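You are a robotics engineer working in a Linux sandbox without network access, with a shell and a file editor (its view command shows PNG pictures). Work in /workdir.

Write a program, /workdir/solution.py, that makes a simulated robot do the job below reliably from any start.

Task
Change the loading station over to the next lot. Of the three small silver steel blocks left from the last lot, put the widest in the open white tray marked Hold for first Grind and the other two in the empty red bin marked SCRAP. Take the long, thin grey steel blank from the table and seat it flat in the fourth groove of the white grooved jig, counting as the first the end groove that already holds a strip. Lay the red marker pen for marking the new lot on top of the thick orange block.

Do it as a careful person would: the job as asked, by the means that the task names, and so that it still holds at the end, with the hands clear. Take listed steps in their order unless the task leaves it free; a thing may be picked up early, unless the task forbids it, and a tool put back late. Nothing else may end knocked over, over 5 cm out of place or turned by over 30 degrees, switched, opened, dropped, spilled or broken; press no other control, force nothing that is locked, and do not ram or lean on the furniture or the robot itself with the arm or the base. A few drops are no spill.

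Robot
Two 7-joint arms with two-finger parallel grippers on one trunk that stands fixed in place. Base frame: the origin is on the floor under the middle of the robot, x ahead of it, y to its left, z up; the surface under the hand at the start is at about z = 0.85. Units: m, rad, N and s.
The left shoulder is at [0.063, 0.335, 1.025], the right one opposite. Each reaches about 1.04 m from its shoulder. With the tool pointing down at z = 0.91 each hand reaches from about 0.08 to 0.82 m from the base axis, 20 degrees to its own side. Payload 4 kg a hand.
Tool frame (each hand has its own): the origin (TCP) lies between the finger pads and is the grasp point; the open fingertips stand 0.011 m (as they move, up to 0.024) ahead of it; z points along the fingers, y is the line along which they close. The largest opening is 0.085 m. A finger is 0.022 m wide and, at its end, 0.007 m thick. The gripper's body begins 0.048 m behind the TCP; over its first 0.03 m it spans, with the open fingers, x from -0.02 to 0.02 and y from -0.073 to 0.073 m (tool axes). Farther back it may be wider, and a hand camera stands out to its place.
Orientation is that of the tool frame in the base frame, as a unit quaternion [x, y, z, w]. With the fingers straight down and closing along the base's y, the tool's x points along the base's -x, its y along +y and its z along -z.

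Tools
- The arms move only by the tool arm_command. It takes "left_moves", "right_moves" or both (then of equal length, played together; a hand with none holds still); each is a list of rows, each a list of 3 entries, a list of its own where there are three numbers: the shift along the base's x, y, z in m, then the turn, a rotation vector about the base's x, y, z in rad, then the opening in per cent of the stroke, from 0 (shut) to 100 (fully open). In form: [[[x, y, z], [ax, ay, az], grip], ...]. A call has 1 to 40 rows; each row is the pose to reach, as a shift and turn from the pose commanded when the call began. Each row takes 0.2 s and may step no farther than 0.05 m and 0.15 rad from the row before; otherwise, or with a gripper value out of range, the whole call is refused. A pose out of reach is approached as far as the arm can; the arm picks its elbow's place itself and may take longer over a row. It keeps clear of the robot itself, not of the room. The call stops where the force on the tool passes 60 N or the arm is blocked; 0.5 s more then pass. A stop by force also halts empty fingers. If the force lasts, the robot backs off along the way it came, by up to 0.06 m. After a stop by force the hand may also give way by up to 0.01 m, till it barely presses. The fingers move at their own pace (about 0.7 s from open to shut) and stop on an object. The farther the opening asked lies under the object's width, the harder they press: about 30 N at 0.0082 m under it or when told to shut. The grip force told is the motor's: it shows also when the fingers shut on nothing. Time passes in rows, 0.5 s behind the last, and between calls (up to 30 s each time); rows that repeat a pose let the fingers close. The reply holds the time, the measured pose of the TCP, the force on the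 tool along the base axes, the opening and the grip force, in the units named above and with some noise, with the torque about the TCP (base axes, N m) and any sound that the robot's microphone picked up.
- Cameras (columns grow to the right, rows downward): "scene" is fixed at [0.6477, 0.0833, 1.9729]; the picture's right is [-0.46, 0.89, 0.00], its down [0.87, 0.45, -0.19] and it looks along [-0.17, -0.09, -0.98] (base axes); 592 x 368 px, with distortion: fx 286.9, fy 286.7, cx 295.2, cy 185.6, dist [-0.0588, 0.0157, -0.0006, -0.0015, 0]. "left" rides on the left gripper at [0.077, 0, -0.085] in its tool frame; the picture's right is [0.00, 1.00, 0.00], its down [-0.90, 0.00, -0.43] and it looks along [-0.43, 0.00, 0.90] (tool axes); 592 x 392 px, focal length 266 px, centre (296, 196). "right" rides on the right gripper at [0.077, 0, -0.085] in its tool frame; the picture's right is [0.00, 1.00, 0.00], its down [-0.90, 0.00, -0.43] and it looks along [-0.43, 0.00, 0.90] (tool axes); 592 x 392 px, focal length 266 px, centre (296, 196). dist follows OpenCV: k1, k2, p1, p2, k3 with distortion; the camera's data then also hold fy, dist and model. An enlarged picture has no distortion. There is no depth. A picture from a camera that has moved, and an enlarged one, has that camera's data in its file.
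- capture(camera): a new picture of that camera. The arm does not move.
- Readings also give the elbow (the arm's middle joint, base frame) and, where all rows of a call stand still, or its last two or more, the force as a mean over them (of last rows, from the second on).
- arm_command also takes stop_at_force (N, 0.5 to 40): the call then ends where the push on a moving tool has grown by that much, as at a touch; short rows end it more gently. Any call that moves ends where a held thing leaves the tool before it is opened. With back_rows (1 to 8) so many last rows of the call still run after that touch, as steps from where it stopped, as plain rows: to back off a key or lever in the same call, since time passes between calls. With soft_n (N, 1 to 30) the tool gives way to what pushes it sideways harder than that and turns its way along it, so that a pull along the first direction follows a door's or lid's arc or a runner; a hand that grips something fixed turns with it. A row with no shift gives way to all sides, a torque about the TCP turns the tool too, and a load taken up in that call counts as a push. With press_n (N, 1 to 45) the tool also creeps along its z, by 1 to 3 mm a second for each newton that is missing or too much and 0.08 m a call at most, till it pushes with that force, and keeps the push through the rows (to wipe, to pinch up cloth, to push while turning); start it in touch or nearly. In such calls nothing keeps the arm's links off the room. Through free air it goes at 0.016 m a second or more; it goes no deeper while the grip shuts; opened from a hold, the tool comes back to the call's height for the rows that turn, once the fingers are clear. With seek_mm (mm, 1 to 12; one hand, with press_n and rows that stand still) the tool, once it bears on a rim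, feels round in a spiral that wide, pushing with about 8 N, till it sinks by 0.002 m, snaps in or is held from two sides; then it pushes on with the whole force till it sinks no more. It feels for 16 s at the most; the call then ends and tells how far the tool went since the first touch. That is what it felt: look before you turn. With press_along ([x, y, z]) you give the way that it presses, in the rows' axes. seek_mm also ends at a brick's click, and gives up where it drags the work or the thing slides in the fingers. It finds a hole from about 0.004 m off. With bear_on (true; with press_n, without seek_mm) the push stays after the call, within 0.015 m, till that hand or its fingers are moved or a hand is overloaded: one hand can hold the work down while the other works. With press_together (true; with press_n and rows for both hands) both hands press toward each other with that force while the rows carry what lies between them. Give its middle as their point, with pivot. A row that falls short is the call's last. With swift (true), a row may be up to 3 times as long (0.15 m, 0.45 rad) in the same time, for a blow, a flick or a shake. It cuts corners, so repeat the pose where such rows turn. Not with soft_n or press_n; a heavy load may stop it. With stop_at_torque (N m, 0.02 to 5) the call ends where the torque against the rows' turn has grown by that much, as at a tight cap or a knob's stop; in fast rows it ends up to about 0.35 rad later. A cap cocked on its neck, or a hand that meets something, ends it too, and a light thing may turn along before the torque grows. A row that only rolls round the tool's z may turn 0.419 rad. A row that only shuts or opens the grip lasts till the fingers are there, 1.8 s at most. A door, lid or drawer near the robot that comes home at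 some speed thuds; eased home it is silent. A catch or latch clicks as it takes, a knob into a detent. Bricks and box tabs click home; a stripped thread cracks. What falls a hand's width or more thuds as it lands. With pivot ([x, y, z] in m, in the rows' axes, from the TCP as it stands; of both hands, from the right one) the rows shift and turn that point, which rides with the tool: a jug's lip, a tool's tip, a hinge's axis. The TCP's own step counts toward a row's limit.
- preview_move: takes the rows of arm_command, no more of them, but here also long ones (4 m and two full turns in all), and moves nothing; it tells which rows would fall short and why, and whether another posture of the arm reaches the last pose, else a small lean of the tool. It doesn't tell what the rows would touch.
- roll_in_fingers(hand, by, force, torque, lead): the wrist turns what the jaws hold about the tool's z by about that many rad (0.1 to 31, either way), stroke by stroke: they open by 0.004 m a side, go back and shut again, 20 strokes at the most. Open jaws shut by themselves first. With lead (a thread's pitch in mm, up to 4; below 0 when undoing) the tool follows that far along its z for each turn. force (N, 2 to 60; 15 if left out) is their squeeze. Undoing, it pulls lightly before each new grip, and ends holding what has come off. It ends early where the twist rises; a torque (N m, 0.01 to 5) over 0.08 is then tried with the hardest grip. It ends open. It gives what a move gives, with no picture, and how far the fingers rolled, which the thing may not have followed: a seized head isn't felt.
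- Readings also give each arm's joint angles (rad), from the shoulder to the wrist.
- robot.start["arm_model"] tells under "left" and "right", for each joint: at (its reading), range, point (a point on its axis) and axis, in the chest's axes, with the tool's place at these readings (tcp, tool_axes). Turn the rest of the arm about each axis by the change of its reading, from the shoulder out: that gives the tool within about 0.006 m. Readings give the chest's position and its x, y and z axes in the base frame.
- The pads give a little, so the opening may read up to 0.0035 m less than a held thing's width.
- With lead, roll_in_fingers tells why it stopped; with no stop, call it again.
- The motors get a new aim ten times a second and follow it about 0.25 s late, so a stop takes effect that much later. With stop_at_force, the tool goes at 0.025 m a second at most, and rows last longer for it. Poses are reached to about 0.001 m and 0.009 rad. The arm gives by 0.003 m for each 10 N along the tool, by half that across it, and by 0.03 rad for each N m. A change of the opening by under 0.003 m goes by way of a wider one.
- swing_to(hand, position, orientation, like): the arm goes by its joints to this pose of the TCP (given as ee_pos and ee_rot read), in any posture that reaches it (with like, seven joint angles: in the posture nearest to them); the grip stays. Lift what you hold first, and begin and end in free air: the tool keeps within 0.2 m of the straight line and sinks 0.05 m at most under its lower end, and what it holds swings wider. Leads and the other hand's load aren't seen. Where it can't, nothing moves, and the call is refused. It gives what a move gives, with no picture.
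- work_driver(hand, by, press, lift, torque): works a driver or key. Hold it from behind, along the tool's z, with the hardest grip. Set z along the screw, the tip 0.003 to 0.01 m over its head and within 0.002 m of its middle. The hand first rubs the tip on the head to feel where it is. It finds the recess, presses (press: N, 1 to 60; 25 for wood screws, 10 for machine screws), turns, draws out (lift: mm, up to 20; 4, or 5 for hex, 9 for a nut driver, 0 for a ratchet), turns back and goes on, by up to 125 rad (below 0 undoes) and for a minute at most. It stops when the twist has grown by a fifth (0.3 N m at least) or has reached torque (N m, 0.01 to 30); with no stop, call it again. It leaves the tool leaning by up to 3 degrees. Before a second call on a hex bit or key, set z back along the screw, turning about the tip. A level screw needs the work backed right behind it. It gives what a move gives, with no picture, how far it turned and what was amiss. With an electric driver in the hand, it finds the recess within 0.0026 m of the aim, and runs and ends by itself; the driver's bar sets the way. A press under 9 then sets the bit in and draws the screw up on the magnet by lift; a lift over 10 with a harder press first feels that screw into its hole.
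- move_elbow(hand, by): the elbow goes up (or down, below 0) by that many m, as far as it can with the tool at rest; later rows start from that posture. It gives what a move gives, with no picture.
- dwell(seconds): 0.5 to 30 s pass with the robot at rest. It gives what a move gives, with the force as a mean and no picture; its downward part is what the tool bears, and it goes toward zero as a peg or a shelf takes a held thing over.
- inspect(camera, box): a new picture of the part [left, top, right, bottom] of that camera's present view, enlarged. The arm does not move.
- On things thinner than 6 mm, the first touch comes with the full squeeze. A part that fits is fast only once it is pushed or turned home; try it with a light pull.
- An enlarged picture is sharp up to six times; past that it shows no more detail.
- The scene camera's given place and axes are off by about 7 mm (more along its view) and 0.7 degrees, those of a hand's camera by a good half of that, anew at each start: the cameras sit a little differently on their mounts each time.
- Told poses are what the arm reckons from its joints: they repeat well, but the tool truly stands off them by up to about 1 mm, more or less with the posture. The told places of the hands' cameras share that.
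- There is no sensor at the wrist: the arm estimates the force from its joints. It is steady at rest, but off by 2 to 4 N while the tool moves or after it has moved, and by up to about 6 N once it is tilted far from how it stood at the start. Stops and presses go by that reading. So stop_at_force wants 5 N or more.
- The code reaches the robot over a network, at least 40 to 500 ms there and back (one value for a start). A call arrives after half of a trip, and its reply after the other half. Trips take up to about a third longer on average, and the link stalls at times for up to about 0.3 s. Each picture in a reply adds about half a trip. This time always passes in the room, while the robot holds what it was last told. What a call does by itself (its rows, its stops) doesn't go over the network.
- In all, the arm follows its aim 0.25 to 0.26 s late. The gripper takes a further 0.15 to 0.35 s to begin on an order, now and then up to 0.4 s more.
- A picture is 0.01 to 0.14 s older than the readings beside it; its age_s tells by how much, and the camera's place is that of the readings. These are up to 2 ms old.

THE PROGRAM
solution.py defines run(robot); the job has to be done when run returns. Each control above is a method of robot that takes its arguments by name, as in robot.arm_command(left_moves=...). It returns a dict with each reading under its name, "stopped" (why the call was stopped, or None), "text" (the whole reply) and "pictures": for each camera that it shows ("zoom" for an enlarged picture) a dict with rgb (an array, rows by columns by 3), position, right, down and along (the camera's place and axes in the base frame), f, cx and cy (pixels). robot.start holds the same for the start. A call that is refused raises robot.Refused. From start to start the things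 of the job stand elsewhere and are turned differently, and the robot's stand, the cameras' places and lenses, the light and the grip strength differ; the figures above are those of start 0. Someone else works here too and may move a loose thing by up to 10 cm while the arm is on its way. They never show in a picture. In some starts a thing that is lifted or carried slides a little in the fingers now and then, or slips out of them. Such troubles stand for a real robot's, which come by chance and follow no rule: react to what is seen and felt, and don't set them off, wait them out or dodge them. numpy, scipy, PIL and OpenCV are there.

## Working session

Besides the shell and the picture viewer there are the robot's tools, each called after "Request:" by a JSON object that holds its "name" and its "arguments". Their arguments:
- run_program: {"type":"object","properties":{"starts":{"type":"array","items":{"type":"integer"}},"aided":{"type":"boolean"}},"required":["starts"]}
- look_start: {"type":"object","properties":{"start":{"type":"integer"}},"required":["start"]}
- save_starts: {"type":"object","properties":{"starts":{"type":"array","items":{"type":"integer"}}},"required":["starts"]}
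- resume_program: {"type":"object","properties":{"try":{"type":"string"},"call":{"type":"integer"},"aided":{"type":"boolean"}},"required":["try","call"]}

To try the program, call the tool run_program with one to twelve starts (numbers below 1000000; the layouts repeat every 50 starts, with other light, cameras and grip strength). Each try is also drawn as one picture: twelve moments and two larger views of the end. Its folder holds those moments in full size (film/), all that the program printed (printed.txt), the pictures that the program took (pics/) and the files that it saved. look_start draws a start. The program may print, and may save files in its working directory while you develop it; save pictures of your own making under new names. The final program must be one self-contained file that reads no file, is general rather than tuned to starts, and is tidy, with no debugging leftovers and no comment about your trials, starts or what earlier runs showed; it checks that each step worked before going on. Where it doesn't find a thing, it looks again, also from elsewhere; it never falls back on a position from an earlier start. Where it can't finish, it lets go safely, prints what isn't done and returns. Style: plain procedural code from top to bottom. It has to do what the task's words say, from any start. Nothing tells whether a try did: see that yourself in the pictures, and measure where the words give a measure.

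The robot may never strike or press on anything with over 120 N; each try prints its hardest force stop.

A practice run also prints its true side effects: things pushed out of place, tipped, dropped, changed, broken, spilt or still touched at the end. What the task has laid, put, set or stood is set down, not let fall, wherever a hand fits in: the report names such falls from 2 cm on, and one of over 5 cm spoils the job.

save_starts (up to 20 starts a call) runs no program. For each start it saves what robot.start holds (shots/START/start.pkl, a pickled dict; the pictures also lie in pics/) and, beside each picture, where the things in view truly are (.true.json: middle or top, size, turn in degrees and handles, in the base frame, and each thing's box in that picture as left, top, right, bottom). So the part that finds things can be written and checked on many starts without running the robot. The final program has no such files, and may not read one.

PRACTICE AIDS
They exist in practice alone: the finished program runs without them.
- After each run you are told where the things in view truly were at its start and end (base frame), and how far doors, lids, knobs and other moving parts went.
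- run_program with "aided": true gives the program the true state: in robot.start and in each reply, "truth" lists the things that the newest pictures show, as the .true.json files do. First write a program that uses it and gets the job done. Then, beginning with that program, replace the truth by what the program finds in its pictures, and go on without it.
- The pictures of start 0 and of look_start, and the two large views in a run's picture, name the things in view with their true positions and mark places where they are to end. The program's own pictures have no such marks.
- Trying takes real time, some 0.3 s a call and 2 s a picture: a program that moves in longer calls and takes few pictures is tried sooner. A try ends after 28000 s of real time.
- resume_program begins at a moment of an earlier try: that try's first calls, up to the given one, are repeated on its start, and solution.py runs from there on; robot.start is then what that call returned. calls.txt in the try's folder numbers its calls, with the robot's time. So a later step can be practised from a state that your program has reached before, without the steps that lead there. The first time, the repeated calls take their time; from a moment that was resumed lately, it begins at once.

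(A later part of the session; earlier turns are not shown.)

```bash
cd /workdir; cat p_find.py; cat d_spy.py; cat build.sh; cat rep.sh; cat sub.py
```

```text
# ---------------------------------------------------------------- finding the things

# From where the table is searched, in the frame of the jig's first place.
LOOKOUTS = [(-0.12, -0.1), (-0.12, 0.14), (-0.12, 0.36), (0.06, 0.36), (0.06, 0.1), (0.08, -0.1), (0.22, 0.44)]
TABLE_EDGE = -0.24

# Where the search for the large things begins, in the same frame.
NEIGHBOURS = [("bin", 0.17, -0.07, np.pi / 2), ("orange block", 0.02, 0.18, 0), ("tray", 0.28, 0.42, np.pi / 2)]

# What a small thing can lie on, and how high that is.
SURFACES = {"table": TABLE, "jig": TABLE + 0.056, "orange block": TABLE + 0.05,
            "tray": TABLE + 0.0035, "bin": TABLE + 0.0035}


def own_parts(cell, hand):
    """The corners of the fingers and of the load, which the hand's camera sees."""
    stance, half, load = cell[hand]["stance"], cell[hand]["gap"] / 2, cell[hand]["load"]
    tips = 1.8 * (2 * half) ** 2
    parts = [[(0.013, half - 0.002, half + 0.012, tips - 0.002), (0.015, half - 0.002, half + 0.02, tips + 0.04)],
             [(0.021, half, half + 0.03, tips + 0.034), (0.021, 0, 0.08, 0.09)]]
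    bodies = [[(x, side * y, z) for width, inner, outer, z in part for x in (-width, width) for y in (inner, outer)]
              for part in parts for side in (-1, 1)]
    if load:
        bodies.append(load_points(load, 0.003, SHAPES[load["name"]]["level"]))
    return [stance[:3] + hand_turn(stance).apply(body) for body in bodies]


def box_corners(box):
    pose, length, width, top = box
    return place(pose, [(x, y, z) for x in (-length, length) for y in (-width, width) for z in (TABLE, top)])


def table_cover(cell):
    """The corners of the large things, whose edges must not be taken for a small thing's."""
    fixed = [box_corners(box) for box in boxes(cell, leave_out=cell["things"])]
    return fixed + [np.vstack([box_corners(box) for box in solids(name, pose)])
                    for name, pose in cell["things"].items() if name in LARGE]


def look(cell, hand, box=None):
    if box is None:
        picture = cell["robot"].capture(camera=hand)["pictures"][hand]
    else:
        picture = cell["robot"].inspect(camera=hand, box=box)["pictures"]["zoom"]
    return masked(make_view(picture, cell[hand]["mount"]), own_parts(cell, hand))


def holder(cell):
    """The hand that holds something, if one does."""
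    return next((hand for hand in SIDE if cell[hand]["load"]), None)


def hands_for(*points):
    """Both hands, first the one that has less far to reach."""
    return sorted(SIDE, key=lambda hand: max(np.linalg.norm(point[:2] - shoulder(hand)[:2]) for point in points))


def go_over(cell, hands, point, height, yaws, ahead=0.0):
    """Takes the first of the hands that can to where its camera looks at the point, and tells which."""
    for hand in [holder(cell)] if holder(cell) else hands:
        away = outward(hand, point)
        options = [(np.r_[point[:2] + ahead * heading(yaw + turn) - (height + more) * np.sin(tilt) * away,
                          point[2] + (height + more) * np.cos(tilt), yaw + turn, tilt * away],
                    0.03 * abs(tilt) + 0.04 * abs(turn) + 0.3 * more)
                   for yaw in yaws for turn in (0, -0.25, 0.25, -0.5, 0.5)
                   for tilt in (0, 0.15, -0.15, 0.3, -0.3, 0.45) for more in (0, 0.05)]
        opening = cell[hand]["opening"] if cell[hand]["load"] else STROKE
        stance = best_stance(cell, hand, options, hand_points(opening, cell[hand]["load"]), 0.012)
        if stance is not None:
            use(cell, hand)
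            cell[hand]["opening"] = opening
            travel(cell, hand, stance)
            return hand
    return None


def lies_within(cell, surface, point, margin=0.0):
    if surface == "table":
        return local(cell["station"], point)[0] > TABLE_EDGE
    if surface == "jig":
        pose, *half, _ = solids("jig", cell["things"]["jig"])[0]
    else:
        pose, half = cell["things"][surface], np.divide(SHAPES[surface]["size"][:2], 2)
    return (abs(local(pose, point)) + margin < half).all()


def kind_of(names):
    """The shapes that a picture is matched to: a block is told from the others by fitting all three."""
    return BLOCKS if names[0] in BLOCKS else names[:1]


def leaning_blanks(cell, view, centre, half):
    """Matches for a blank with one end on the table and the other on a known thing; a pose ends with the slope."""
    matches, along = [], np.arange(0.02, 0.175, 0.002)
    for score, name, pose in search(masked(view, table_cover(cell)), ["leaning blank"], centre, half):
        sharp, pose, slope = fit_leaning(view, pose)
        line = place(pose, np.c_[along - SHAPES[name]["size"][0] / 2, 0 * along, 0 * along])
        prop = max(np.arctan((abs(local(box, line)) - 0.003 < size).all(1) * (top - TABLE) / along).max()
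                   for box, *size, top in boxes(cell, STEEL))
        if 0 < prop < 0.72 and abs(slope - prop) < 0.2:
            matches.append((0.8 * sharp * score, name, np.r_[pose, (slope + prop) / 2]))
    return matches


def seen_near(cell, view, names, centre, half, surface):
    """The things of the names' kind that a view shows on a surface, the surest first, as (score, name, pose).

    Small things that are surely there are noted as being in the hands' way."""
    if names[0] == "jig":
        # What has fallen on the jig can spoil the search, but hardly the fit of its many edges.
        pose, share = fit(view, "jig", cell["things"]["jig"])
        return best_apart([(share, "jig", pose)] + detect(view, names, centre, half), 0.02, 8)
    if names[0] in LARGE:
        return detect(view, names, centre, half)
    if surface != "table" and not lies_within(cell, surface, centre, -max(half)):
        return []
    cover = table_cover(cell) if surface == "table" else []
    matches = detect(masked(view, cover), kind_of(names), centre, half, SURFACES[surface])
    matches = [match for match in matches if lies_within(cell, surface, match[2])]
    if surface == "table" and "blank" in names and not any(score > SHAPES["blank"]["sure"] for score, _, _ in matches):
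        matches = best_apart(matches + leaning_blanks(cell, view, centre, half), 0, 8)
    for score, name, pose in matches[::-1]:
        if surface == "table" and name != "leaning blank" and score > SHAPES[name]["sure"]:
            cell["things"][name] = pose
    return matches


def look_closely(cell, hands, names, match, surface, other_side=False):
    """Looks at a match from just above, and follows it till it is squarely in view. Gives it anew, or None."""
    _, name, pose = match
    shape, side = SHAPES[name], cell["view yaw"] + np.pi
    for _ in range(3):
        yaw = wrapped(pose[2] + shape["view turn"], side, np.pi)
        hand = go_over(cell, hands, np.r_[pose[:2], SURFACES[surface] + shape["size"][2]], shape["view height"],
                       [yaw] if other_side else [yaw, yaw + np.pi], 0.03 * (name in LARGE))
        if hand is None:
            return None
        cell["view yaw"] = cell[hand]["stance"][3]
        matches = seen_near(cell, look(cell, hand, shape["zoom"]), names, pose, (0.13, 0.13), surface)
        matches = [match for match in matches if match[1] in names and match[0] > shape["least"]]
        if not matches:
            return None
        match = max(matches, key=lambda match: match[0] - 3 * min(np.linalg.norm(match[2][:2] - pose[:2]), 0.04))
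        if alike(match[2], pose, 0.025, 0.3):
            return match
        pose = match[2]
    return None


def confirm(cell, hands, names, match, surface):
    """Makes sure of a match from close by, and from the other side too where it is faint."""
    match = look_closely(cell, hands, names, match, surface)
    if match is None or match[0] > SHAPES[match[1]]["sure"]:
        return match
    second = look_closely(cell, hands, names, match, surface, other_side=True)
    if second is None or second[0] > SHAPES[match[1]]["sure"]:
        return second
    x, y, turn = abs(relative(match[2], second[2]))
    same = y < 0.004 and turn < 0.1 and x < 0.1 * SHAPES[match[1]]["size"][0]
    return max(match, second, key=lambda match: match[0]) if same else None


def near_any(pose, places, distance):
    return sum(np.linalg.norm(pose[:2] - other[:2]) < distance for other in places)


def jig_views(cell):
    """Three views that between them show the jig's top and what may stick out over it, each with the jig's pose."""
    jig, views = cell["things"]["jig"], []
    for x, y, turn in ((0, 0.02, np.pi), (0, -0.04, 0), (-0.07, 0.04, 0)):
        if not go_over(cell, ["right"], place(jig, [x, y, SURFACES["jig"]]), 0.13, [jig[2] + turn]):
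            break
        view = look(cell, "right")
        views.append((view, fit(view, "jig", jig)[0]))
    return views


def least_change(changes, name, pose, base):
    """How much the top of a steel thing differs from what was there before, in the view where it does so least."""
    top = [(x, y, 1) for x in np.linspace(-0.45, 0.45, 20) for y in (-0.3, 0, 0.3)]
    points = place(pose, np.multiply(top, SHAPES[name]["size"]) + [0, 0, base])
    shown = [sample(change["grey"], project(change, points))[in_view(change, project(change, points), 1)]
             for change in changes]
    return min((np.median(abs(values)) for values in shown if len(values) > 20), default=0)


def steel_on_jig(cell, names):
    """Matches for steel things on the jig, where it looks different from how it did before the job began."""
    changes = [difference(*now, *bare, SURFACES["jig"]) for now, bare in zip(jig_views(cell), cell["bare jig"])]
    matches = [(score * ramp(least_change(changes, name, pose, base), 0.01, 0.05), name, pose)
               for change in changes for base in (SURFACES["jig"], GROOVE_FLOOR)
               for score, name, pose in detect(change, kind_of(names), cell["things"]["jig"], (0.11, 0.18), base)
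               if name in names and lies_within(cell, "jig", pose)]
    return best_apart(matches, 0.012, 8)


def blocks_in_bin(cell, names):
    """Sure matches for blocks on the floor of the bin, looked at over both of its long walls."""
    pose, matches = cell["things"]["bin"], []
    for turn in (np.pi / 2, -np.pi / 2) if names[0] in BLOCKS else ():
        hand = go_over(cell, hands_for(pose), np.r_[pose[:2], TABLE + 0.115], 0.06, [pose[2] + turn], 0.05)
        if hand:
            matches += seen_near(cell, look(cell, hand), names, pose, (0.16, 0.16), "bin")
    return best_apart([match for match in matches if match[1] in names and match[0] > 0.5], 0.012, 8)


def find(cell, names, near, surfaces=("table",), not_at=(), goal=()):
    """Searches for one of the named things, from where it should be outward. Gives name, pose and surface."""
    spots = [near[:2]] + sorted((place(cell["station"], [x, y, 0])[:2] for x, y in LOOKOUTS),
                                key=lambda spot: np.linalg.norm(spot - near[:2]))
    for yaw in (0, np.pi):
        for surface, matches_on in (("jig", steel_on_jig), ("bin", blocks_in_bin)):
            if names[0] in STEEL and surface in surfaces:
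                surfaces = [other for other in surfaces if other != surface]
                for score, name, pose in matches_on(cell, names):
                    if score > SHAPES[name]["least"] and not near_any(pose, not_at, 0.015):
                        return name, pose, surface
        tried = list(not_at)
        for spot in spots:
            hand = go_over(cell, hands_for(spot), np.r_[spot, TABLE], 0.18, [yaw])
            if hand is None:
                continue
            view = look(cell, hand)
            if "marker" not in names:
                seen_near(cell, view, ["marker"], spot, (0.2, 0.25), "table")
            sights = [(match, surface) for surface in surfaces
                      for match in seen_near(cell, view, names, spot, (0.2, 0.25), surface)
                      if match[0] > 0.8 * SHAPES[match[1]]["least"] and not near_any(match[2], tried, 0.015)]
            sights.sort(key=lambda sight: -sight[0][0] * (1 if sight[0][1] in names else 0.4))
            for match, surface in sights[:3]:
                tried.append(match[2])
                match = confirm(cell, hands_for(match[2], *goal), names, match, surface)
                if match and not near_any(match[2], not_at, 0.015):
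                    return match[1], match[2], surface
        surfaces = SURFACES if names[0] not in LARGE else surfaces
    raise LookupError(f"found no {'block' if names[0] in BLOCKS else names[0]}")


def locate(cell, name, guess):
    """Brings the pose of one of the large things up to date."""
    match = confirm(cell, hands_for(guess), [name], (0, name, guess), "table")
    pose = match[2] if match else find(cell, [name], guess)[1]
    cell["things"][name] = np.r_[pose[:2], wrapped(pose[2], guess[2], np.radians(SHAPES[name]["period"]))]


def still_there(cell, view, name):
    """Whether the view shows one of the large things where it is thought to stand."""
    pose = cell["things"][name]
    return any(score > 0.35 and alike(found, pose, 0.008, 0.05)
               for score, _, found in seen_near(cell, view, [name], pose, (0.13, 0.13), "table")[:1])


def calibrate_hand(cell, hand):
    """Shows the jig to a hand's camera from two sides, and so finds how it sits on its mount."""
    views, poses = [], []
    for turn, shift in ((0, -0.04), (np.pi, 0.02)):
        point = place(cell["things"]["jig"], [0, shift, SURFACES["jig"]])
        if not go_over(cell, [hand], point, 0.12, [wrapped(cell["things"]["jig"][2], 0, np.pi) + turn]):
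            return False
        views.append(look(cell, hand))
        matches = search(views[-1], ["jig"], point, (0.15, 0.15), count=3)
        fits = [calibrate(views[-1:], [pose]) for _, _, pose in matches]
        if not fits:
            return False
        poses.append(max(fits, key=lambda fit: fit[2])[1])
    mount, jig, share = calibrate(views, poses)
    if share < 0.7:
        return False
    cell[hand]["mount"], cell["things"]["jig"] = mount, jig
    return True


def wide_views(cell):
    """Views of the table from high up: first from where the hands are, then from other places."""
    for hand in SIDE:
        yield look(cell, hand)
    for x, y in ((0.36, -0.15), (0.45, -0.3), (0.3, 0.05), (0.45, 0.05)):
        move(cell, "left", np.array([0.38, 0.65, 1.1, 1.5, 0, 0]))
        move(cell, "right", np.array([x, y, 1.1, -0.6, 0, 0]))
        yield look(cell, "right")


def face_screws(cell):
    """Turns the orange block's frame so that its screws lie on the side of -y."""
    pose, view = cell["things"]["orange block"], look(cell, min(SIDE, key=lambda hand: abs(cell[hand]["stance"][1])))
    heads = [place(pose, [(x + dx, y + dy, SURFACES["orange block"] + 0.002) for x in (-0.06, 0.06)
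                          for dx in (-0.003, 0, 0.003) for dy in (-0.003, 0, 0.003)]) for y in (-0.01, 0.01)]
    pose[2] += np.pi * np.argmin([colour_along(view, "warm", points).mean() for points in heads])


def survey(cell):
    """Finds the jig, calibrates the hands' cameras on it, and finds the large things round it."""
    for view in wide_views(cell):
        matches = search(view, ["jig"], (0.45, -0.1), (0.25, 0.4), count=3)
        fits = [calibrate([view], [pose]) for _, _, pose in matches]
        _, jig, share = max(fits, key=lambda fit: fit[2], default=(None, None, 0))
        if share > 0.5:
            cell["station"] = cell["things"]["jig"] = jig
            if all(calibrate_hand(cell, hand) or calibrate_hand(cell, hand) for hand in ("left", "right")):
                break
    else:
        raise LookupError("found no jig")
    cell["station"], cell["bare jig"] = cell["things"]["jig"], jig_views(cell)
    for name, x, y, turn in NEIGHBOURS:
        locate(cell, name, np.r_[place(cell["station"], [x, y, 0])[:2], cell["station"][2] + turn])
        if name == "orange block":
            face_screws(cell)


import pickle, sys, time
NAME={'steel blank':'blank','marker pen':'marker','stop block':'orange block','scrap bin':'bin','parts tray':'tray','fourth jig groove':'jig'}
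LOG=[]; OUT=open('say.txt','w'); J={}; TRUE={}
def say(*a): print(*a,file=OUT,flush=True)
def truths(truth):
    T={}
    for t in truth or []:
        if t['name']=='fourth jig groove': J['jig']=np.array(t['top'][:2])
    for t in truth or []:
        n=NAME.get(t['name'])
        if t['name']=='gauge block': n='block %d'%({49:5,54:10,64:20}.get(int(round(sum(t['size'])*1000)),0))
        if n=='tray' and 'jig' in J and np.linalg.norm(np.array(t['centre'][:2])-J['jig']-[0.27,0.42])>0.16: continue
        if n: T[n]=np.r_[t.get('centre',t.get('top'))[:2],np.radians(t['yaw']+(90 if n in('bin','jig','orange block') else 0)),t.get('foot_top_z',[0,0]),t.get('tilt',0)]
    return T
def err(n,p):
    if n not in TRUE: return ''
    d=local(TRUE[n],p)*1000
    return f'err {d[0]:.1f},{d[1]:.1f}mm {np.degrees(wrapped(p[2]-TRUE[n][2],0,np.pi)):.1f}deg'
class Spy:
    def __init__(s,r): s.r=r; s.start=r.start; s.Refused=r.Refused; s.n=0
    def tell(s,r,h,what):
        s.n+=1
        extra=[l[:70] for l in r['text'].split('\n') if not l.startswith(('left','right','chest','clock','truth'))]
        say(f"#{s.n} {r['clock']} {h[0]} {what}",r[h+'_ee_pos'],'F',r[h+'_contact_force'],'gap',r[h+'_finger_gap'],r[h+'_gripper_force'],'j',np.round(r[h+'_joint angles'],1).tolist(),extra or '')
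        return r
    def arm_command(s,**k):
        h='left' if 'left_moves' in k else 'right'
        return s.tell(s.r.arm_command(**k),h,f"{sys._getframe(3).f_code.co_name}/{sys._getframe(4).f_code.co_name}/{sys._getframe(5).f_code.co_name} {len(k[h+'_moves'])}r g{k[h+'_moves'][-1][2]:.0f}")
    def swing_to(s,**k): return s.tell(s.r.swing_to(**k),k['hand'],'SWING')
    def dwell(s,**k): s.n+=1; return s.r.dwell(**k)
    def shot(s,r,cam,key):
        s.n+=1; f=sys._getframe(3); f=f.f_back if f.f_code.co_name=="jig_views" else f; cell=J['cell']
        name=f.f_code.co_name+':'+str(f.f_locals.get('names',f.f_locals.get('target','')))
        T=truths(r.get('truth'))
        for n,p in T.items():
            if n in TRUE and np.linalg.norm(p[:2]-TRUE[n][:2])>0.004 and p[3]<0.8505 and TRUE[n][3]<0.8505: say('   MOVED',n,TRUE[n][:3].round(3),p[:3].round(3))
        TRUE.update(T)
        LOG.append(dict(name=name,cam=cam,pic=r['pictures'][key],true={n:p.copy() for n,p in TRUE.items()},shown=list(T),things={n:p.copy() for n,p in cell['things'].items()},station=cell.get('station'),
            hand={k:(v.copy() if hasattr(v,'copy') else v) for k,v in cell[cam].items()} if cam in cell else None))
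        say(f'#{s.n} PIC {len(LOG)-1} {cam} {name}')
        return r
    def capture(s,**k): return s.shot(s.r.capture(**k),k['camera'],k['camera'])
    def inspect(s,**k): return s.shot(s.r.inspect(**k),k['camera'],'zoom')
_run,_note,_seen,_back,_refit,_cal=run,note_reply,seen_near,back_off,refit_jig,calibrate_hand
def note_reply(cell,reply): J['cell']=cell; _note(cell,reply)
def seen_near(cell,view,names,centre,half,surface):
    t=time.process_time(); m=_seen(cell,view,names,centre,half,surface)
    say(f'   seen {names} on {surface} {time.process_time()-t:.1f}s:',' | '.join(f'{s:.2f} {n} {p.round(3).tolist()} {err(n,p)}' for s,n,p in m[:3]))
    return m
def back_off(cell): say('   TROUBLE',repr(sys.exc_info()[1])); _back(cell)
def refit_jig(cell,view,*a): 
    r=_refit(cell,view,*a); say('   jig',err('jig',cell['things']['jig'])); return r
def calibrate_hand(cell,hand):
    r=_cal(cell,hand); say('   CAL',hand,r,(cell[hand]['mount']*1000).round(1),err('jig',cell['things']['jig'])); return r
def telling(f):
    def g(*a,**k):
        r=f(*a,**k); say('   RESULT' if r or f.__name__=='put_aside' else '   TROUBLE RESULT',f.__name__,r); return r
    return g
STEPS=[(*s[:-1],telling(s[-1])) for s in STEPS]
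put_aside=telling(put_aside); still_there=telling(still_there)
_mb=measure_blank
def measure_blank(view,stance,load):
    r=_mb(view,stance,load)
    say('   HELD',(r*[1000,1000,57.3]).round(2),'plan',(load['pose']*1000).round(1),'true',(relative(stance[[0,1,3]],TRUE['blank'])*[1000,1000,57.3]).round(2) if 'blank' in TRUE else '')
    return r
_play=play
def play(cell,hand,stances,**o):
    try: return _play(cell,hand,stances,**o)
    finally:
        d=cell[hand]['stance']-stances[-1]
        if 0: say('      miss',(np.r_[local([0,0,stances[-1][3]],d),d[2:]]*1000).round(1))
def run(robot):
    TRUE.update(truths(robot.start.get('truth')))
    LOG.extend(dict(name='start',cam=c,pic=p,true=dict(TRUE),shown=list(TRUE),things={},hand=None) for c,p in robot.start['pictures'].items())
    try: _run(Spy(robot))
    finally: pickle.dump(LOG,open('log.pkl','wb'))
cat p_shapes.py p_vision.py p_fit.py p_arm.py p_find.py p_job.py > solution.py
case "$1" in dev) cat d_spy.py >> solution.py;; shim) cat d_spy.py d_shim.py >> solution.py;; esac
python -m py_compile solution.py
for d in runs/$1*; do echo "== $d $(grep -c '^#' $d/say.txt) calls"; grep "TROUBLE\|TAKE\|INJECT\|HELD\|CAL.*False\|put_aside\b.*None${2:+\|MOVED}" $d/say.txt | grep -v still_there | sed 's/ F \[.*//; s/  */ /g' | cut -c1-150; done
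def sub(path,a,b,n=1):
    s=open(path).read(); assert s.count(a)>=1,(path,a); open(path,'w').write(s.replace(a,b) if n==0 else s.replace(a,b,n))
```

```bash
cd /workdir; cat t28.py; echo ------; cat t27.py; echo -----; cat p_fit.py; cat p_vision.py
```

```text
import pickle,numpy as np
np.set_printoptions(linewidth=250,suppress=True,precision=2)
off,D=pickle.load(open('ends.pkl','rb'))
def one(e,k,strips):
    m=np.hypot(e[0],k*e[1])
    return np.sqrt(m[0]*m[1]) if strips else m[2]
for views in ('1','2','geo','geo+','sum'):
  for strips in (0,1):
    for k in (0,2,4):
        R=[];E=[]
        for r,true,plan,a,b in D:
            a,b=one(a,k,strips),one(b,k,strips)
            e={'1':a,'2':b,'geo':np.sqrt(a*b),'geo+':np.sqrt((a+.003)*(b+.003))-.003,'sum':a+b}[views]*np.exp(-((off-max(plan-.086,-.1))/.02)**2)
            near=abs(off+.086-true-.0008)<.003; far=abs(off+.086-true-.0008)>.004
            R.append(e[near].max()/e[far].max()); E.append((off[e.argmax()]+.086-true)*1000)
        R=np.array(R);E=np.array(E); ok=abs(E)<4
        print(views,strips,k,np.sort(R)[:6],[D[i][0] for i in np.argsort(R)[:2]],'mean %.2f sd %.2f'%(E[ok].mean(),E[ok].std()))
------
import pickle,numpy as np
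from solution import *
np.set_printoptions(linewidth=250,suppress=True,precision=1)
C=pickle.load(open('held.pkl','rb'))
off=np.arange(-0.107,-0.025,0.00012)
def ev(l,y,turn,load):
    h=l['hand']; view=make_view(l['pic'],h['mount']); st=h['stance']
    frame=st[[0,1,3]]; z=st[2]-load['hang']+0.002
    p=np.r_[place(frame, [0, y, 0])[:2], frame[2] + turn]
    lg=np.log(view['rgb']+20); hue={**view,'grey':np.float32(lg@[-.5,1,-.5])}
    return np.array([[sharpness(v,p,z,1,r,off) for r in ((-.0052,-.0028),(.0028,.0052),(-.005,.005))] for v in (view,hue)])
D=[]
for r,i,l,l2 in C:
    if l2 is None: continue
    h=l['hand']; load=h['load']; x0,y0,turn=measure_blank(make_view(l['pic'],h['mount']),h['stance'],load); y=y0-x0*turn
    true=relative(h['stance'][[0,1,3]],l['true']['blank'])[0]
    D.append((r,true,load['pose'][0],ev(l,y,turn,load),ev(l2,y,turn,load)))
pickle.dump((off,D),open('ends.pkl','wb')); print(len(D))
-----


def outline(view, name, pose, base):
    """Points on a thing's edges in its own frame, each with a second point just ahead of it."""
    shape = SHAPES[name]
    if "corners" in shape:
        corners = np.array(shape["corners"])
        pixels = project(view, place(pose, corners) + [0, 0, base])
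        hull = corners[cv2.convexHull(np.float32(pixels), clockwise=True, returnPoints=False)[:, 0]]
        edges = [edge for edge in zip(hull, np.roll(hull, -1, axis=0)) if min(edge[0][2], edge[1][2]) >= shape["above"]]
    else:
        edges = np.array(shape["edges"])
    points, ahead = [], []
    for start, end in edges:
        length = np.linalg.norm(end - start)
        count = int(np.clip(length / 0.004, 4, 30))
        points.append(start + (end - start) * (np.arange(count)[:, None] + 0.5) / count + [0, 0, base])
        ahead.append(points[-1] + (end - start) * 0.001 / length)
    return np.vstack(points), np.vstack(ahead)


def trace(view, name, pose, base, reach):
    """Looks for the thing's edges within reach of where the pose puts them."""
    shape = SHAPES[name]
    image = colours(view["rgb"])[shape["layer"]] if "layer" in shape else view["grey"]
    points, ahead = outline(view, name, pose, base)
    pixels = project(view, place(pose, points))
    along = unit(project(view, place(pose, ahead)) - pixels)
    normal = along[:, ::-1] * [1, -1]
    scale = view["f"] / np.maximum((place(pose, points) - view["position"]) @ view["axes"][:, 2], 0.05)
    span = max(reach * np.median(scale), 1.5)
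    offsets = np.arange(-np.ceil(span) - 3, np.ceil(span) + 3.1, 0.25)
    profiles = sample(image, pixels[:, None, None] + normal[:, None, None] * offsets[:, None, None]
                      + along[:, None, None] * np.arange(-3, 4)[:, None]).mean(2)
    slopes = 4 * gaussian_filter1d(profiles, 3, axis=1, order=1)
    slopes = slopes * shape["sign"] if "sign" in shape else abs(slopes)
    peaks = (slopes >= np.roll(slopes, 1, 1)) & (slopes > np.roll(slopes, -1, 1)) & (abs(offsets) <= span)
    best = (slopes * peaks * np.exp(-(offsets / span) ** 2)).argmax(1).clip(1, len(offsets) - 2)
    rows = np.arange(len(best))
    before, peak, after = (slopes[rows, best + k] for k in (-1, 0, 1))
    offset = offsets[best] + 0.125 * (before - after) / np.minimum(before - 2 * peak + after, -1e-9)
    shown = in_view(view, pixels, 4)
    strong = peak > (0.05 if "layer" in shape else 0.012)
    found = shown & peaks[rows, best] & strong
    return {"points": points[found], "pixels": (pixels + normal * offset[:, None])[found],
            "normal": normal[found], "scale": scale[found], "shown": shown.sum(), "count": len(shown)}


def misfit(view, pose, edges):
    """How far each traced edge point lies from the model's edge."""
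    shift = project(view, place(pose, edges["points"])) - edges["pixels"]
    return (shift * edges["normal"]).sum(1) / edges["scale"]


def fit(view, name, pose, base=TABLE, reaches=None):
    """Moves the pose till the model's edges lie on the picture's. Also gives the share that does."""
    for reach in reaches or SHAPES[name]["reach"]:
        edges, start = trace(view, name, pose, base, reach), pose
        if len(edges["points"]) < 8:
            return pose, 0.0
        pose = least_squares(lambda p: np.r_[misfit(view, p, edges), (p - start) * [0.05, 0.05, 0.002]] / reach,
                             start, loss="cauchy", f_scale=0.3, x_scale=[0.001, 0.001, 0.01], max_nfev=20).x
    close = abs(misfit(view, pose, edges)) < np.maximum(reach / 2, 0.6 / edges["scale"])
    return pose, close.sum() / max(edges["shown"], 0.6 * edges["count"])


def sharpness(view, pose, z, axis, run, offsets):
    """How sharp an edge runs along one of a thing's axes, over the run, at each of the offsets from that axis."""
    pieces = int((run[1] - run[0]) / 0.012) + 1
    along, across = np.meshgrid(np.linspace(*run, 12 * pieces), offsets, indexing="ij")
    points = np.dstack([along, across][::1 - 2 * axis] + [np.full(along.shape, z)])
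    grey = sample(view["grey"], project(view, place(pose, points))).reshape(pieces, 12, -1).mean(1)
    slopes = 4 * abs(gaussian_filter1d(grey, 3, order=1) - gaussian_filter1d(grey, 10, order=1))
    return np.exp(np.log(slopes + 0.01).mean(0)) - 0.01


def opposite_edges(view, pose, levels, axis, run, gap, reach):
    """Finds the two edges of a bar that lie a gap apart: gives their merit, middle and strengths, and the noise."""
    step = np.linalg.norm([*pose[:2], levels[0]] - view["position"]) / view["f"] / 4
    half, free = round(gap / 2 / step), int(reach / step) + 1
    offsets = step * np.arange(-half - free - 24, half + free + 25)
    top, foot = (sharpness(view, pose, z, axis, run, offsets) for z in levels)
    camera = local(pose, view["position"])[1 - axis]
    middles = np.arange(half + 24, len(offsets) - half - 24)
    strengths = [maximum_filter1d(np.hypot(top, 0.7 * foot) if side * camera > gap / 2 + 0.02 else abs(top), 3)
                 [middles + side * half] for side in (-1, 1)]
    noise = np.quantile(top, 0.25) + 0.0005
    merit = gaussian_filter1d(np.log(strengths[0] + noise) + np.log(strengths[1] + noise), 1)
    best = merit.argmax()
    return merit[best], offsets[middles[best]], sorted(strength[best] for strength in strengths), noise


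def fit_bar(view, names, pose, base, reach=0.008):
    """Fits the likeliest of some steel bars of one length near the pose. Gives (score, name, pose)."""
    length, _, height = SHAPES[names[0]]["size"]
    levels, end = (base + height, base), length / 2
    for turns in np.outer([0.002, 0.0005], np.arange(-4, 5)) / length:
        (_, shift, sides, noise), name, yaw = max(
            ((opposite_edges(view, pose + [0, 0, turn], levels, 0, (0.003 - end, end - 0.003),
                             SHAPES[name]["size"][1], reach), name, pose[2] + turn)
             for turn in turns for name in names), key=lambda option: option[0][0])
        pose = np.r_[place([*pose[:2], yaw], [0, shift, 0])[:2], yaw]
        half = SHAPES[name]["size"][1] / 2
        _, shift, ends, _ = opposite_edges(view, pose, levels, 1, (0.001 - half, half - 0.001), length, reach)
        pose, reach = np.r_[place(pose, [shift, 0, 0])[:2], yaw], 0.003
    offsets = np.arange(-0.02, 0.02, np.linalg.norm([*pose[:2], base] - view["position"]) / view["f"] / 4)
    beyond = [sharpness(view, pose, levels[0], 0, run, offsets) for run in (
        (end + 0.008, end + 0.016), (-end - 0.016, -end - 0.008))]
    runs_on = max(min(edge[abs(offsets - y) < 0.0015].max() for y in (-half, half)) for edge in beyond)
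    doubt = 3 * noise + 0.03 * sides[1]
    middle = place(pose, np.linspace([0.003 - end, 0, levels[0]], [end - 0.003, 0, levels[0]], 30))
    grey = colour_along(view, "plain", middle).mean()
    return grey * np.sqrt(sides[0] / (sides[0] + doubt + runs_on) * ends[0] / (ends[0] + doubt)), name, pose


def fit_leaning(view, pose):
    """Follows a blank up from its lower end. Gives a score, its pose and its slope."""
    length, width, height = SHAPES["blank"]["size"]
    foot = place(pose, [-length / 2, 0, TABLE])
    camera = view["position"] - foot

    def follow(slope, turn):
        yaw = pose[2] + turn + np.arctan(local(pose, view["position"])[1] / camera[2] * np.tan(slope))
        axes = Rotation.from_euler("ZY", [yaw, -slope]).as_matrix()
        level = {**view, "position": camera @ axes, "axes": axes.T @ view["axes"]}
        return *opposite_edges(level, np.zeros(3), (height, 0), 0, (0.003, length - 0.012), width, 0.003), level, yaw

    slope, turn = 0.3, 0.0
    for rise, swing in ((0.1, 0.008), (0.04, 0.003), (0.02, 0.001)):
        turn = max(turn + swing * np.arange(-8, 9), key=lambda turn: follow(slope, turn)[0])
        slope = max(slope + rise * np.arange(-4, 5), key=lambda slope: follow(slope, turn)[0])
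    _, shift, sides, noise, level, yaw = follow(slope, turn)
    grey = colour_along(level, "plain", np.linspace([0.003, shift, height], [length - 0.012, shift, height], 30)).mean()
    pose = np.r_[place([*foot[:2], yaw], [length / 2, shift, 0])[:2], yaw]
    return grey * sides[0] / (sides[0] + 3 * noise + 0.03 * sides[1]), pose, slope


def across_channel(view, jig):
    """The pose of a blank that bridges the jig's red cross channel, or None."""
    (length, width, height), step = SHAPES["blank"]["size"], 0.00025
    along, across = np.meshgrid(np.linspace(-0.007, 0.007, 8), np.arange(-0.16, 0.055, step))
    levels, bridges = [GROOVE_FLOOR + height] * 2, []
    for slope in np.arange(-0.8, 0.81, 0.02):
        pixels = project(view, place(jig, np.dstack([along, across + slope * along, 0 * along + levels[0]])))
        red, green, _ = np.moveaxis(sample(view["rgb"], pixels), -1, 0)
        rise = gaussian_filter1d(((red - green) / (red + 5)).mean(1), 2, order=1) * in_view(view, pixels, 1).all(1)
        half = round(width / 2 * np.hypot(1, slope) / step)
        merit = np.sqrt(np.maximum(-rise[:-2 * half], 0) * np.maximum(rise[2 * half:], 0))
        bridges.append((merit.max(), across[merit.argmax() + half, 0], np.arctan(slope)))
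    merit, y, turn = max(bridges)
    if merit < 0.015:
        return None
    pose = max((np.r_[place(jig, [0, y, 0])[:2], jig[2] + turn + more] for more in np.arange(-0.08, 0.081, 0.004)),
               key=lambda pose: opposite_edges(view, pose, levels, 0, (-0.06, 0.06), width, 0.0003)[0])
    shift = opposite_edges(view, pose, levels, 1, (0.002 - width / 2, width / 2 - 0.002), length, 0.03)[1]
    return np.r_[place(pose, [shift, 0, 0])[:2], pose[2]]


def detect(view, names, centre, half, base=TABLE, count=8):
    """The best matches for things of one kind near the centre, as (score, name, pose)."""
    matches = []
    for score, name, pose in search(view, names, centre, half, base, count):
        if name in STEEL:
            sharp, name, pose = fit_bar(view, names, pose, base)
            matches.append((sharp * np.sqrt(score), name, pose))
            continue
        for flip in (0, np.pi) if name == "bin" else (0,):
            fitted, share = fit(view, name, pose + [0, 0, flip], base)
            matches.append((np.sqrt(share * score), name, fitted))
    return best_apart(matches, SHAPES[names[0]]["apart"], count)


def calibrate(views, poses):
    """Fits the camera's true place on its mount, and the jig's pose, to views of the jig.

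    Also gives the share of the jig's edges that then lie where they should."""
    def errors(values):
        misses = np.concatenate([misfit(mounted(view, values[:6]), values[6:], edges)
                                 for view, edges in zip(views, traced)]) / (0.3 * reach)
        return np.r_[np.sign(misses) * np.sqrt(np.log1p(misses ** 2)), 4 * values[:6] / MOUNT_ERROR]

    values = np.r_[np.zeros(6), poses[0]]
    for reach in (0.012, 0.008, 0.004, 0.002, 0.001):
        traced = [trace(view, "jig", pose, TABLE, reach) for view, pose in zip(views, poses)]
        values = least_squares(errors, values, x_scale=0.001, max_nfev=30).x
        views, poses = [mounted(view, values[:6]) for view in views], [values[6:]] * len(views)
    return values[:6], values[6:], min(fit(view, "jig", values[6:], reaches=[0.001])[1] for view in views)
# ---------------------------------------------------------------- pictures

def unit(vectors):
    return vectors / np.linalg.norm(vectors, axis=-1, keepdims=True)


def wrapped(angle, near, period=2 * np.pi):
    return near + (angle - near + period / 2) % period - period / 2


def place(pose, points):
    """Points of a thing's own frame in the base frame; pose is (x, y, yaw)."""
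    c, s = np.cos(pose[2]), np.sin(pose[2])
    return np.asarray(points, float) @ [[c, s, 0], [-s, c, 0], [0, 0, 1]] + [pose[0], pose[1], 0]


def local(pose, points):
    """Where points of the base frame lie in a thing's own frame (x and y)."""
    c, s = np.cos(pose[2]), np.sin(pose[2])
    return (np.asarray(points, float)[..., :2] - pose[:2]) @ [[c, -s], [s, c]]


def relative(frame, pose):
    """A pose in a thing's own frame, with its ends not told apart."""
    return np.r_[local(frame, pose), wrapped(pose[2] - frame[2], 0, np.pi)]


def alike(pose, other, distance, turn):
    difference = relative(pose, other)
    return np.linalg.norm(difference[:2]) < distance and abs(difference[2]) < turn


def mounted(view, mount):
    """The view with its told place corrected by a shift and a turn in the camera's axes."""
    position, axes = view["told"]
    return {**view, "position": position + axes @ mount[:3],
            "axes": axes @ Rotation.from_rotvec(mount[3:]).as_matrix()}


def make_view(picture, mount):
    axes = np.column_stack([picture["right"], picture["down"], picture["along"]])
    rgb = picture["rgb"].astype(np.float32)
    return mounted({"rgb": cv2.GaussianBlur(rgb, (0, 0), 0.8), "free": np.ones(rgb.shape[:2], np.uint8),
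                    "grey": np.log(rgb @ np.float32([0.2, 0.5, 0.3]) + 20),
                    "told": (np.array(picture["position"]), Rotation.from_matrix(axes).as_matrix()),
                    "f": picture["f"], "centre": np.array([picture["cx"], picture["cy"]])}, mount)


def project(view, points):
    rays = (np.asarray(points, float) - view["position"]) @ view["axes"]
    return view["centre"] + view["f"] * rays[..., :2] / np.maximum(rays[..., 2:], 1e-3)


def masked(view, bodies):
    """The view without what these bodies, given by their corners, cover."""
    free = view["free"].copy()
    for corners in bodies:
        cv2.fillConvexPoly(free, cv2.convexHull(np.int32(project(view, corners).clip(-2e4, 2e4))), 0)
    return {**view, "free": free}


def sample(image, pixels):
    flat = (pixels - 0.5).astype(np.float32).reshape(len(pixels), -1, 2)
    values = cv2.remap(image, flat, None, cv2.INTER_LINEAR, borderMode=cv2.BORDER_REPLICATE)
    return values.reshape(pixels.shape[:-1] + image.shape[2:])


def in_view(view, pixels, border):
    inside = (pixels > border).all(-1) & (pixels < np.array(view["free"].shape[::-1]) - border).all(-1)
    return inside & (sample(view["free"], pixels) > 0).reshape(inside.shape)


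def difference(view, pose, earlier, earlier_pose, z):
    """The view, less the brightness that an earlier one showed on the same points of a thing's top."""
    pixels = np.dstack(np.indices(view["free"].shape)[::-1]) + 0.5
    rays = np.insert((pixels - view["centre"]) / view["f"], 2, 1, axis=2) @ view["axes"].T
    points = view["position"] + rays * (z - view["position"][2]) / np.minimum(rays[..., 2:], -0.01)
    pixels = project(earlier, place(earlier_pose, np.insert(local(pose, points), 2, z, axis=2)))
    before = sample(earlier["grey"], pixels)
    change = view["grey"] - before - np.median(view["grey"] - before)
    slack = 0.02 + 0.3 * cv2.morphologyEx(before, cv2.MORPH_GRADIENT, np.ones((3, 3)))
    return {**view, "grey": change - np.clip(change, -slack, slack), "free": view["free"] & in_view(earlier, pixels, 1)}


def ramp(values, low, high):
    return np.clip((values - low) / (high - low), 0, 1)


def colours(rgb):
    """How well each pixel fits the colours that the things are told apart by."""
    r, g, b = np.moveaxis(rgb, -1, 0)
    top = np.maximum(np.maximum(r, g), b) + 5
    saturation = 1 - (np.minimum(np.minimum(r, g), b) + 5) / top
    redness, yellowness = (r - g) / top, (g - b) / top
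    return {"plain": ramp(saturation, 0.36, 0.24) * ramp(top, 45, 80),
            "warm": ramp(redness, 0.2, 0.35),
            "red": ramp(redness, 0.35, 0.5) * ramp(yellowness, 0.085, 0.045),
            "orange": ramp(redness, 0.3, 0.45) * ramp(yellowness, 0.03, 0.07) * ramp(top, 110, 150)}


def colour_along(view, layer, points):
    return colours(sample(view["rgb"], project(view, points)))[layer]


def search(view, shapes, centre, half, base=TABLE, count=8):
    """Matches shapes of one kind to the picture, seen from above, where they stand at the base height.

    A shape's parts are rectangles, each of which should show an edge or a colour.
    Gives the best separate matches round the centre as (score, name, pose)."""
    kind, half = SHAPES[shapes[0]], np.asarray(half)
    cell, margin = kind["cell"], max(kind["size"]) / 2 + 0.02
    corner = np.asarray(centre[:2]) - half - margin
    xs, ys = (corner[i] + np.arange(0, 2 * (half[i] + margin), cell / 2) for i in (0, 1))
    pixels = project(view, np.stack(np.broadcast_arrays(xs[None], ys[:, None], base + kind["level"]), -1))
    seen = in_view(view, pixels, 1)
    if seen.sum() * cell ** 2 / 4 < kind["size"][0] * kind["size"][1] / 2:
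        return []
    left, top, width, height = cv2.boundingRect(seen.astype(np.uint8))
    crop = np.s_[top:top + height // 2 * 2, left:left + width // 2 * 2]
    corner = np.array([xs[left], ys[top]]) + cell / 4
    size = np.array([width // 2, height // 2])
    rgb, grey, seen = (cv2.resize(image, size, interpolation=cv2.INTER_AREA) for image in (
        sample(view["rgb"], pixels[crop]), sample(view["grey"], pixels[crop]), np.float32(seen[crop])))
    sharp = cv2.GaussianBlur(grey, (0, 0), 0.6) - cv2.GaussianBlur(grey, (0, 0), 2.5)
    slope = np.hypot(*np.gradient(sharp))
    noise = 0.004 + 0.8 * np.quantile(slope[seen > 0.9], 0.35)
    maps = {**colours(rgb), "calm": 1 / (1 + (cv2.blur(slope, (3, 3)) / (2.5 * noise)) ** 2)}
    needed = {part[0] for name in shapes for part in SHAPES[name]["parts"]}
    hidden = np.float32(0 if shapes[0] in STEEL else 0.3)
    maps = {name: maps[name] * seen + max(hidden, 0.4 if name == "calm" else 0.15) * (1 - seen)
            for name in needed & set(maps)}

    found = []
    for yaw in np.radians(np.arange(0, kind["period"], kind["step"])):
        turn = np.array([[np.cos(yaw), -np.sin(yaw)], [np.sin(yaw), np.cos(yaw)]])
        extent = np.int32(abs(turn.T) @ size)
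        warp = np.c_[turn, size / 2 - turn @ extent / 2]
        turned = {name: cv2.warpAffine(image, warp, extent, flags=cv2.INTER_LINEAR | cv2.WARP_INVERSE_MAP)
                  for name, image in {**maps, "sharp": sharp, "seen": seen}.items()}
        shown = turned["seen"] > 0.9
        for name, dx, dy, run, across in (("side", 0, 1, (9, 1), (3, 1)), ("end", 1, 0, (1, 5), (1, 3))):
            if name in needed:
                edge = cv2.blur(cv2.Sobel(turned["sharp"], -1, dx, dy, ksize=1, scale=0.5), run) ** 2
                askew = cv2.blur(cv2.Sobel(turned["sharp"], -1, dy, dx, ksize=1, scale=0.5) ** 2, run)
                edge /= cv2.dilate(edge, np.ones(across), iterations=3) + askew + (2 * noise) ** 2
                turned[name] = np.where(shown, cv2.dilate(edge, np.ones(across)), hidden)
                turned["no " + name] = 1 - turned[name]
            if name + " rim" in needed:
                ridge = -cv2.blur(cv2.Sobel(turned["sharp"], -1, 2 * dx, 2 * dy, ksize=1), run)
                ridge = cv2.dilate(np.maximum(ridge, 0), np.ones(across))
                turned[name + " rim"] = np.where(shown, ridge / (ridge + 2 * noise), hidden)
        pad = int(margin / cell) + 2
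        logs = {}
        for name in shapes:
            total = np.zeros(extent[::-1], np.float32)
            for layer, u, v, length, breadth in SHAPES[name]["parts"]:
                window = (int(length / cell / 2) * 2 + 1, int(breadth / cell / 2) * 2 + 1)
                if (layer, window) not in logs:
                    mean = np.pad(cv2.blur(turned[layer], window), pad)
                    logs[layer, window] = np.log(np.maximum(mean, 0) + 0.03)
                column, row = pad + round(u / cell), pad + round(v / cell)
                total += logs[layer, window][row:row + extent[1], column:column + extent[0]]
            total /= len(SHAPES[name]["parts"])
            peaks = (total == cv2.dilate(total, np.ones((9, 9)))) & (total > np.log(max(0.3, hidden + 0.06)))
            for row, column in np.argwhere(peaks):
                at = corner + cell * (warp @ [column, row, 1])
                if (abs(at - centre[:2]) <= half).all():
                    found.append((float(np.exp(total[row, column])), name, np.r_[at, yaw]))
    return best_apart(found, kind["apart"], count)


def best_apart(matches, apart, count):
    kept = []
    for match in sorted(matches, key=lambda match: -match[0]):
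        if all(np.linalg.norm(match[2][:2] - other[2][:2]) > apart for other in kept):
            kept.append(match)
        if len(kept) == count:
            break
    return kept
```

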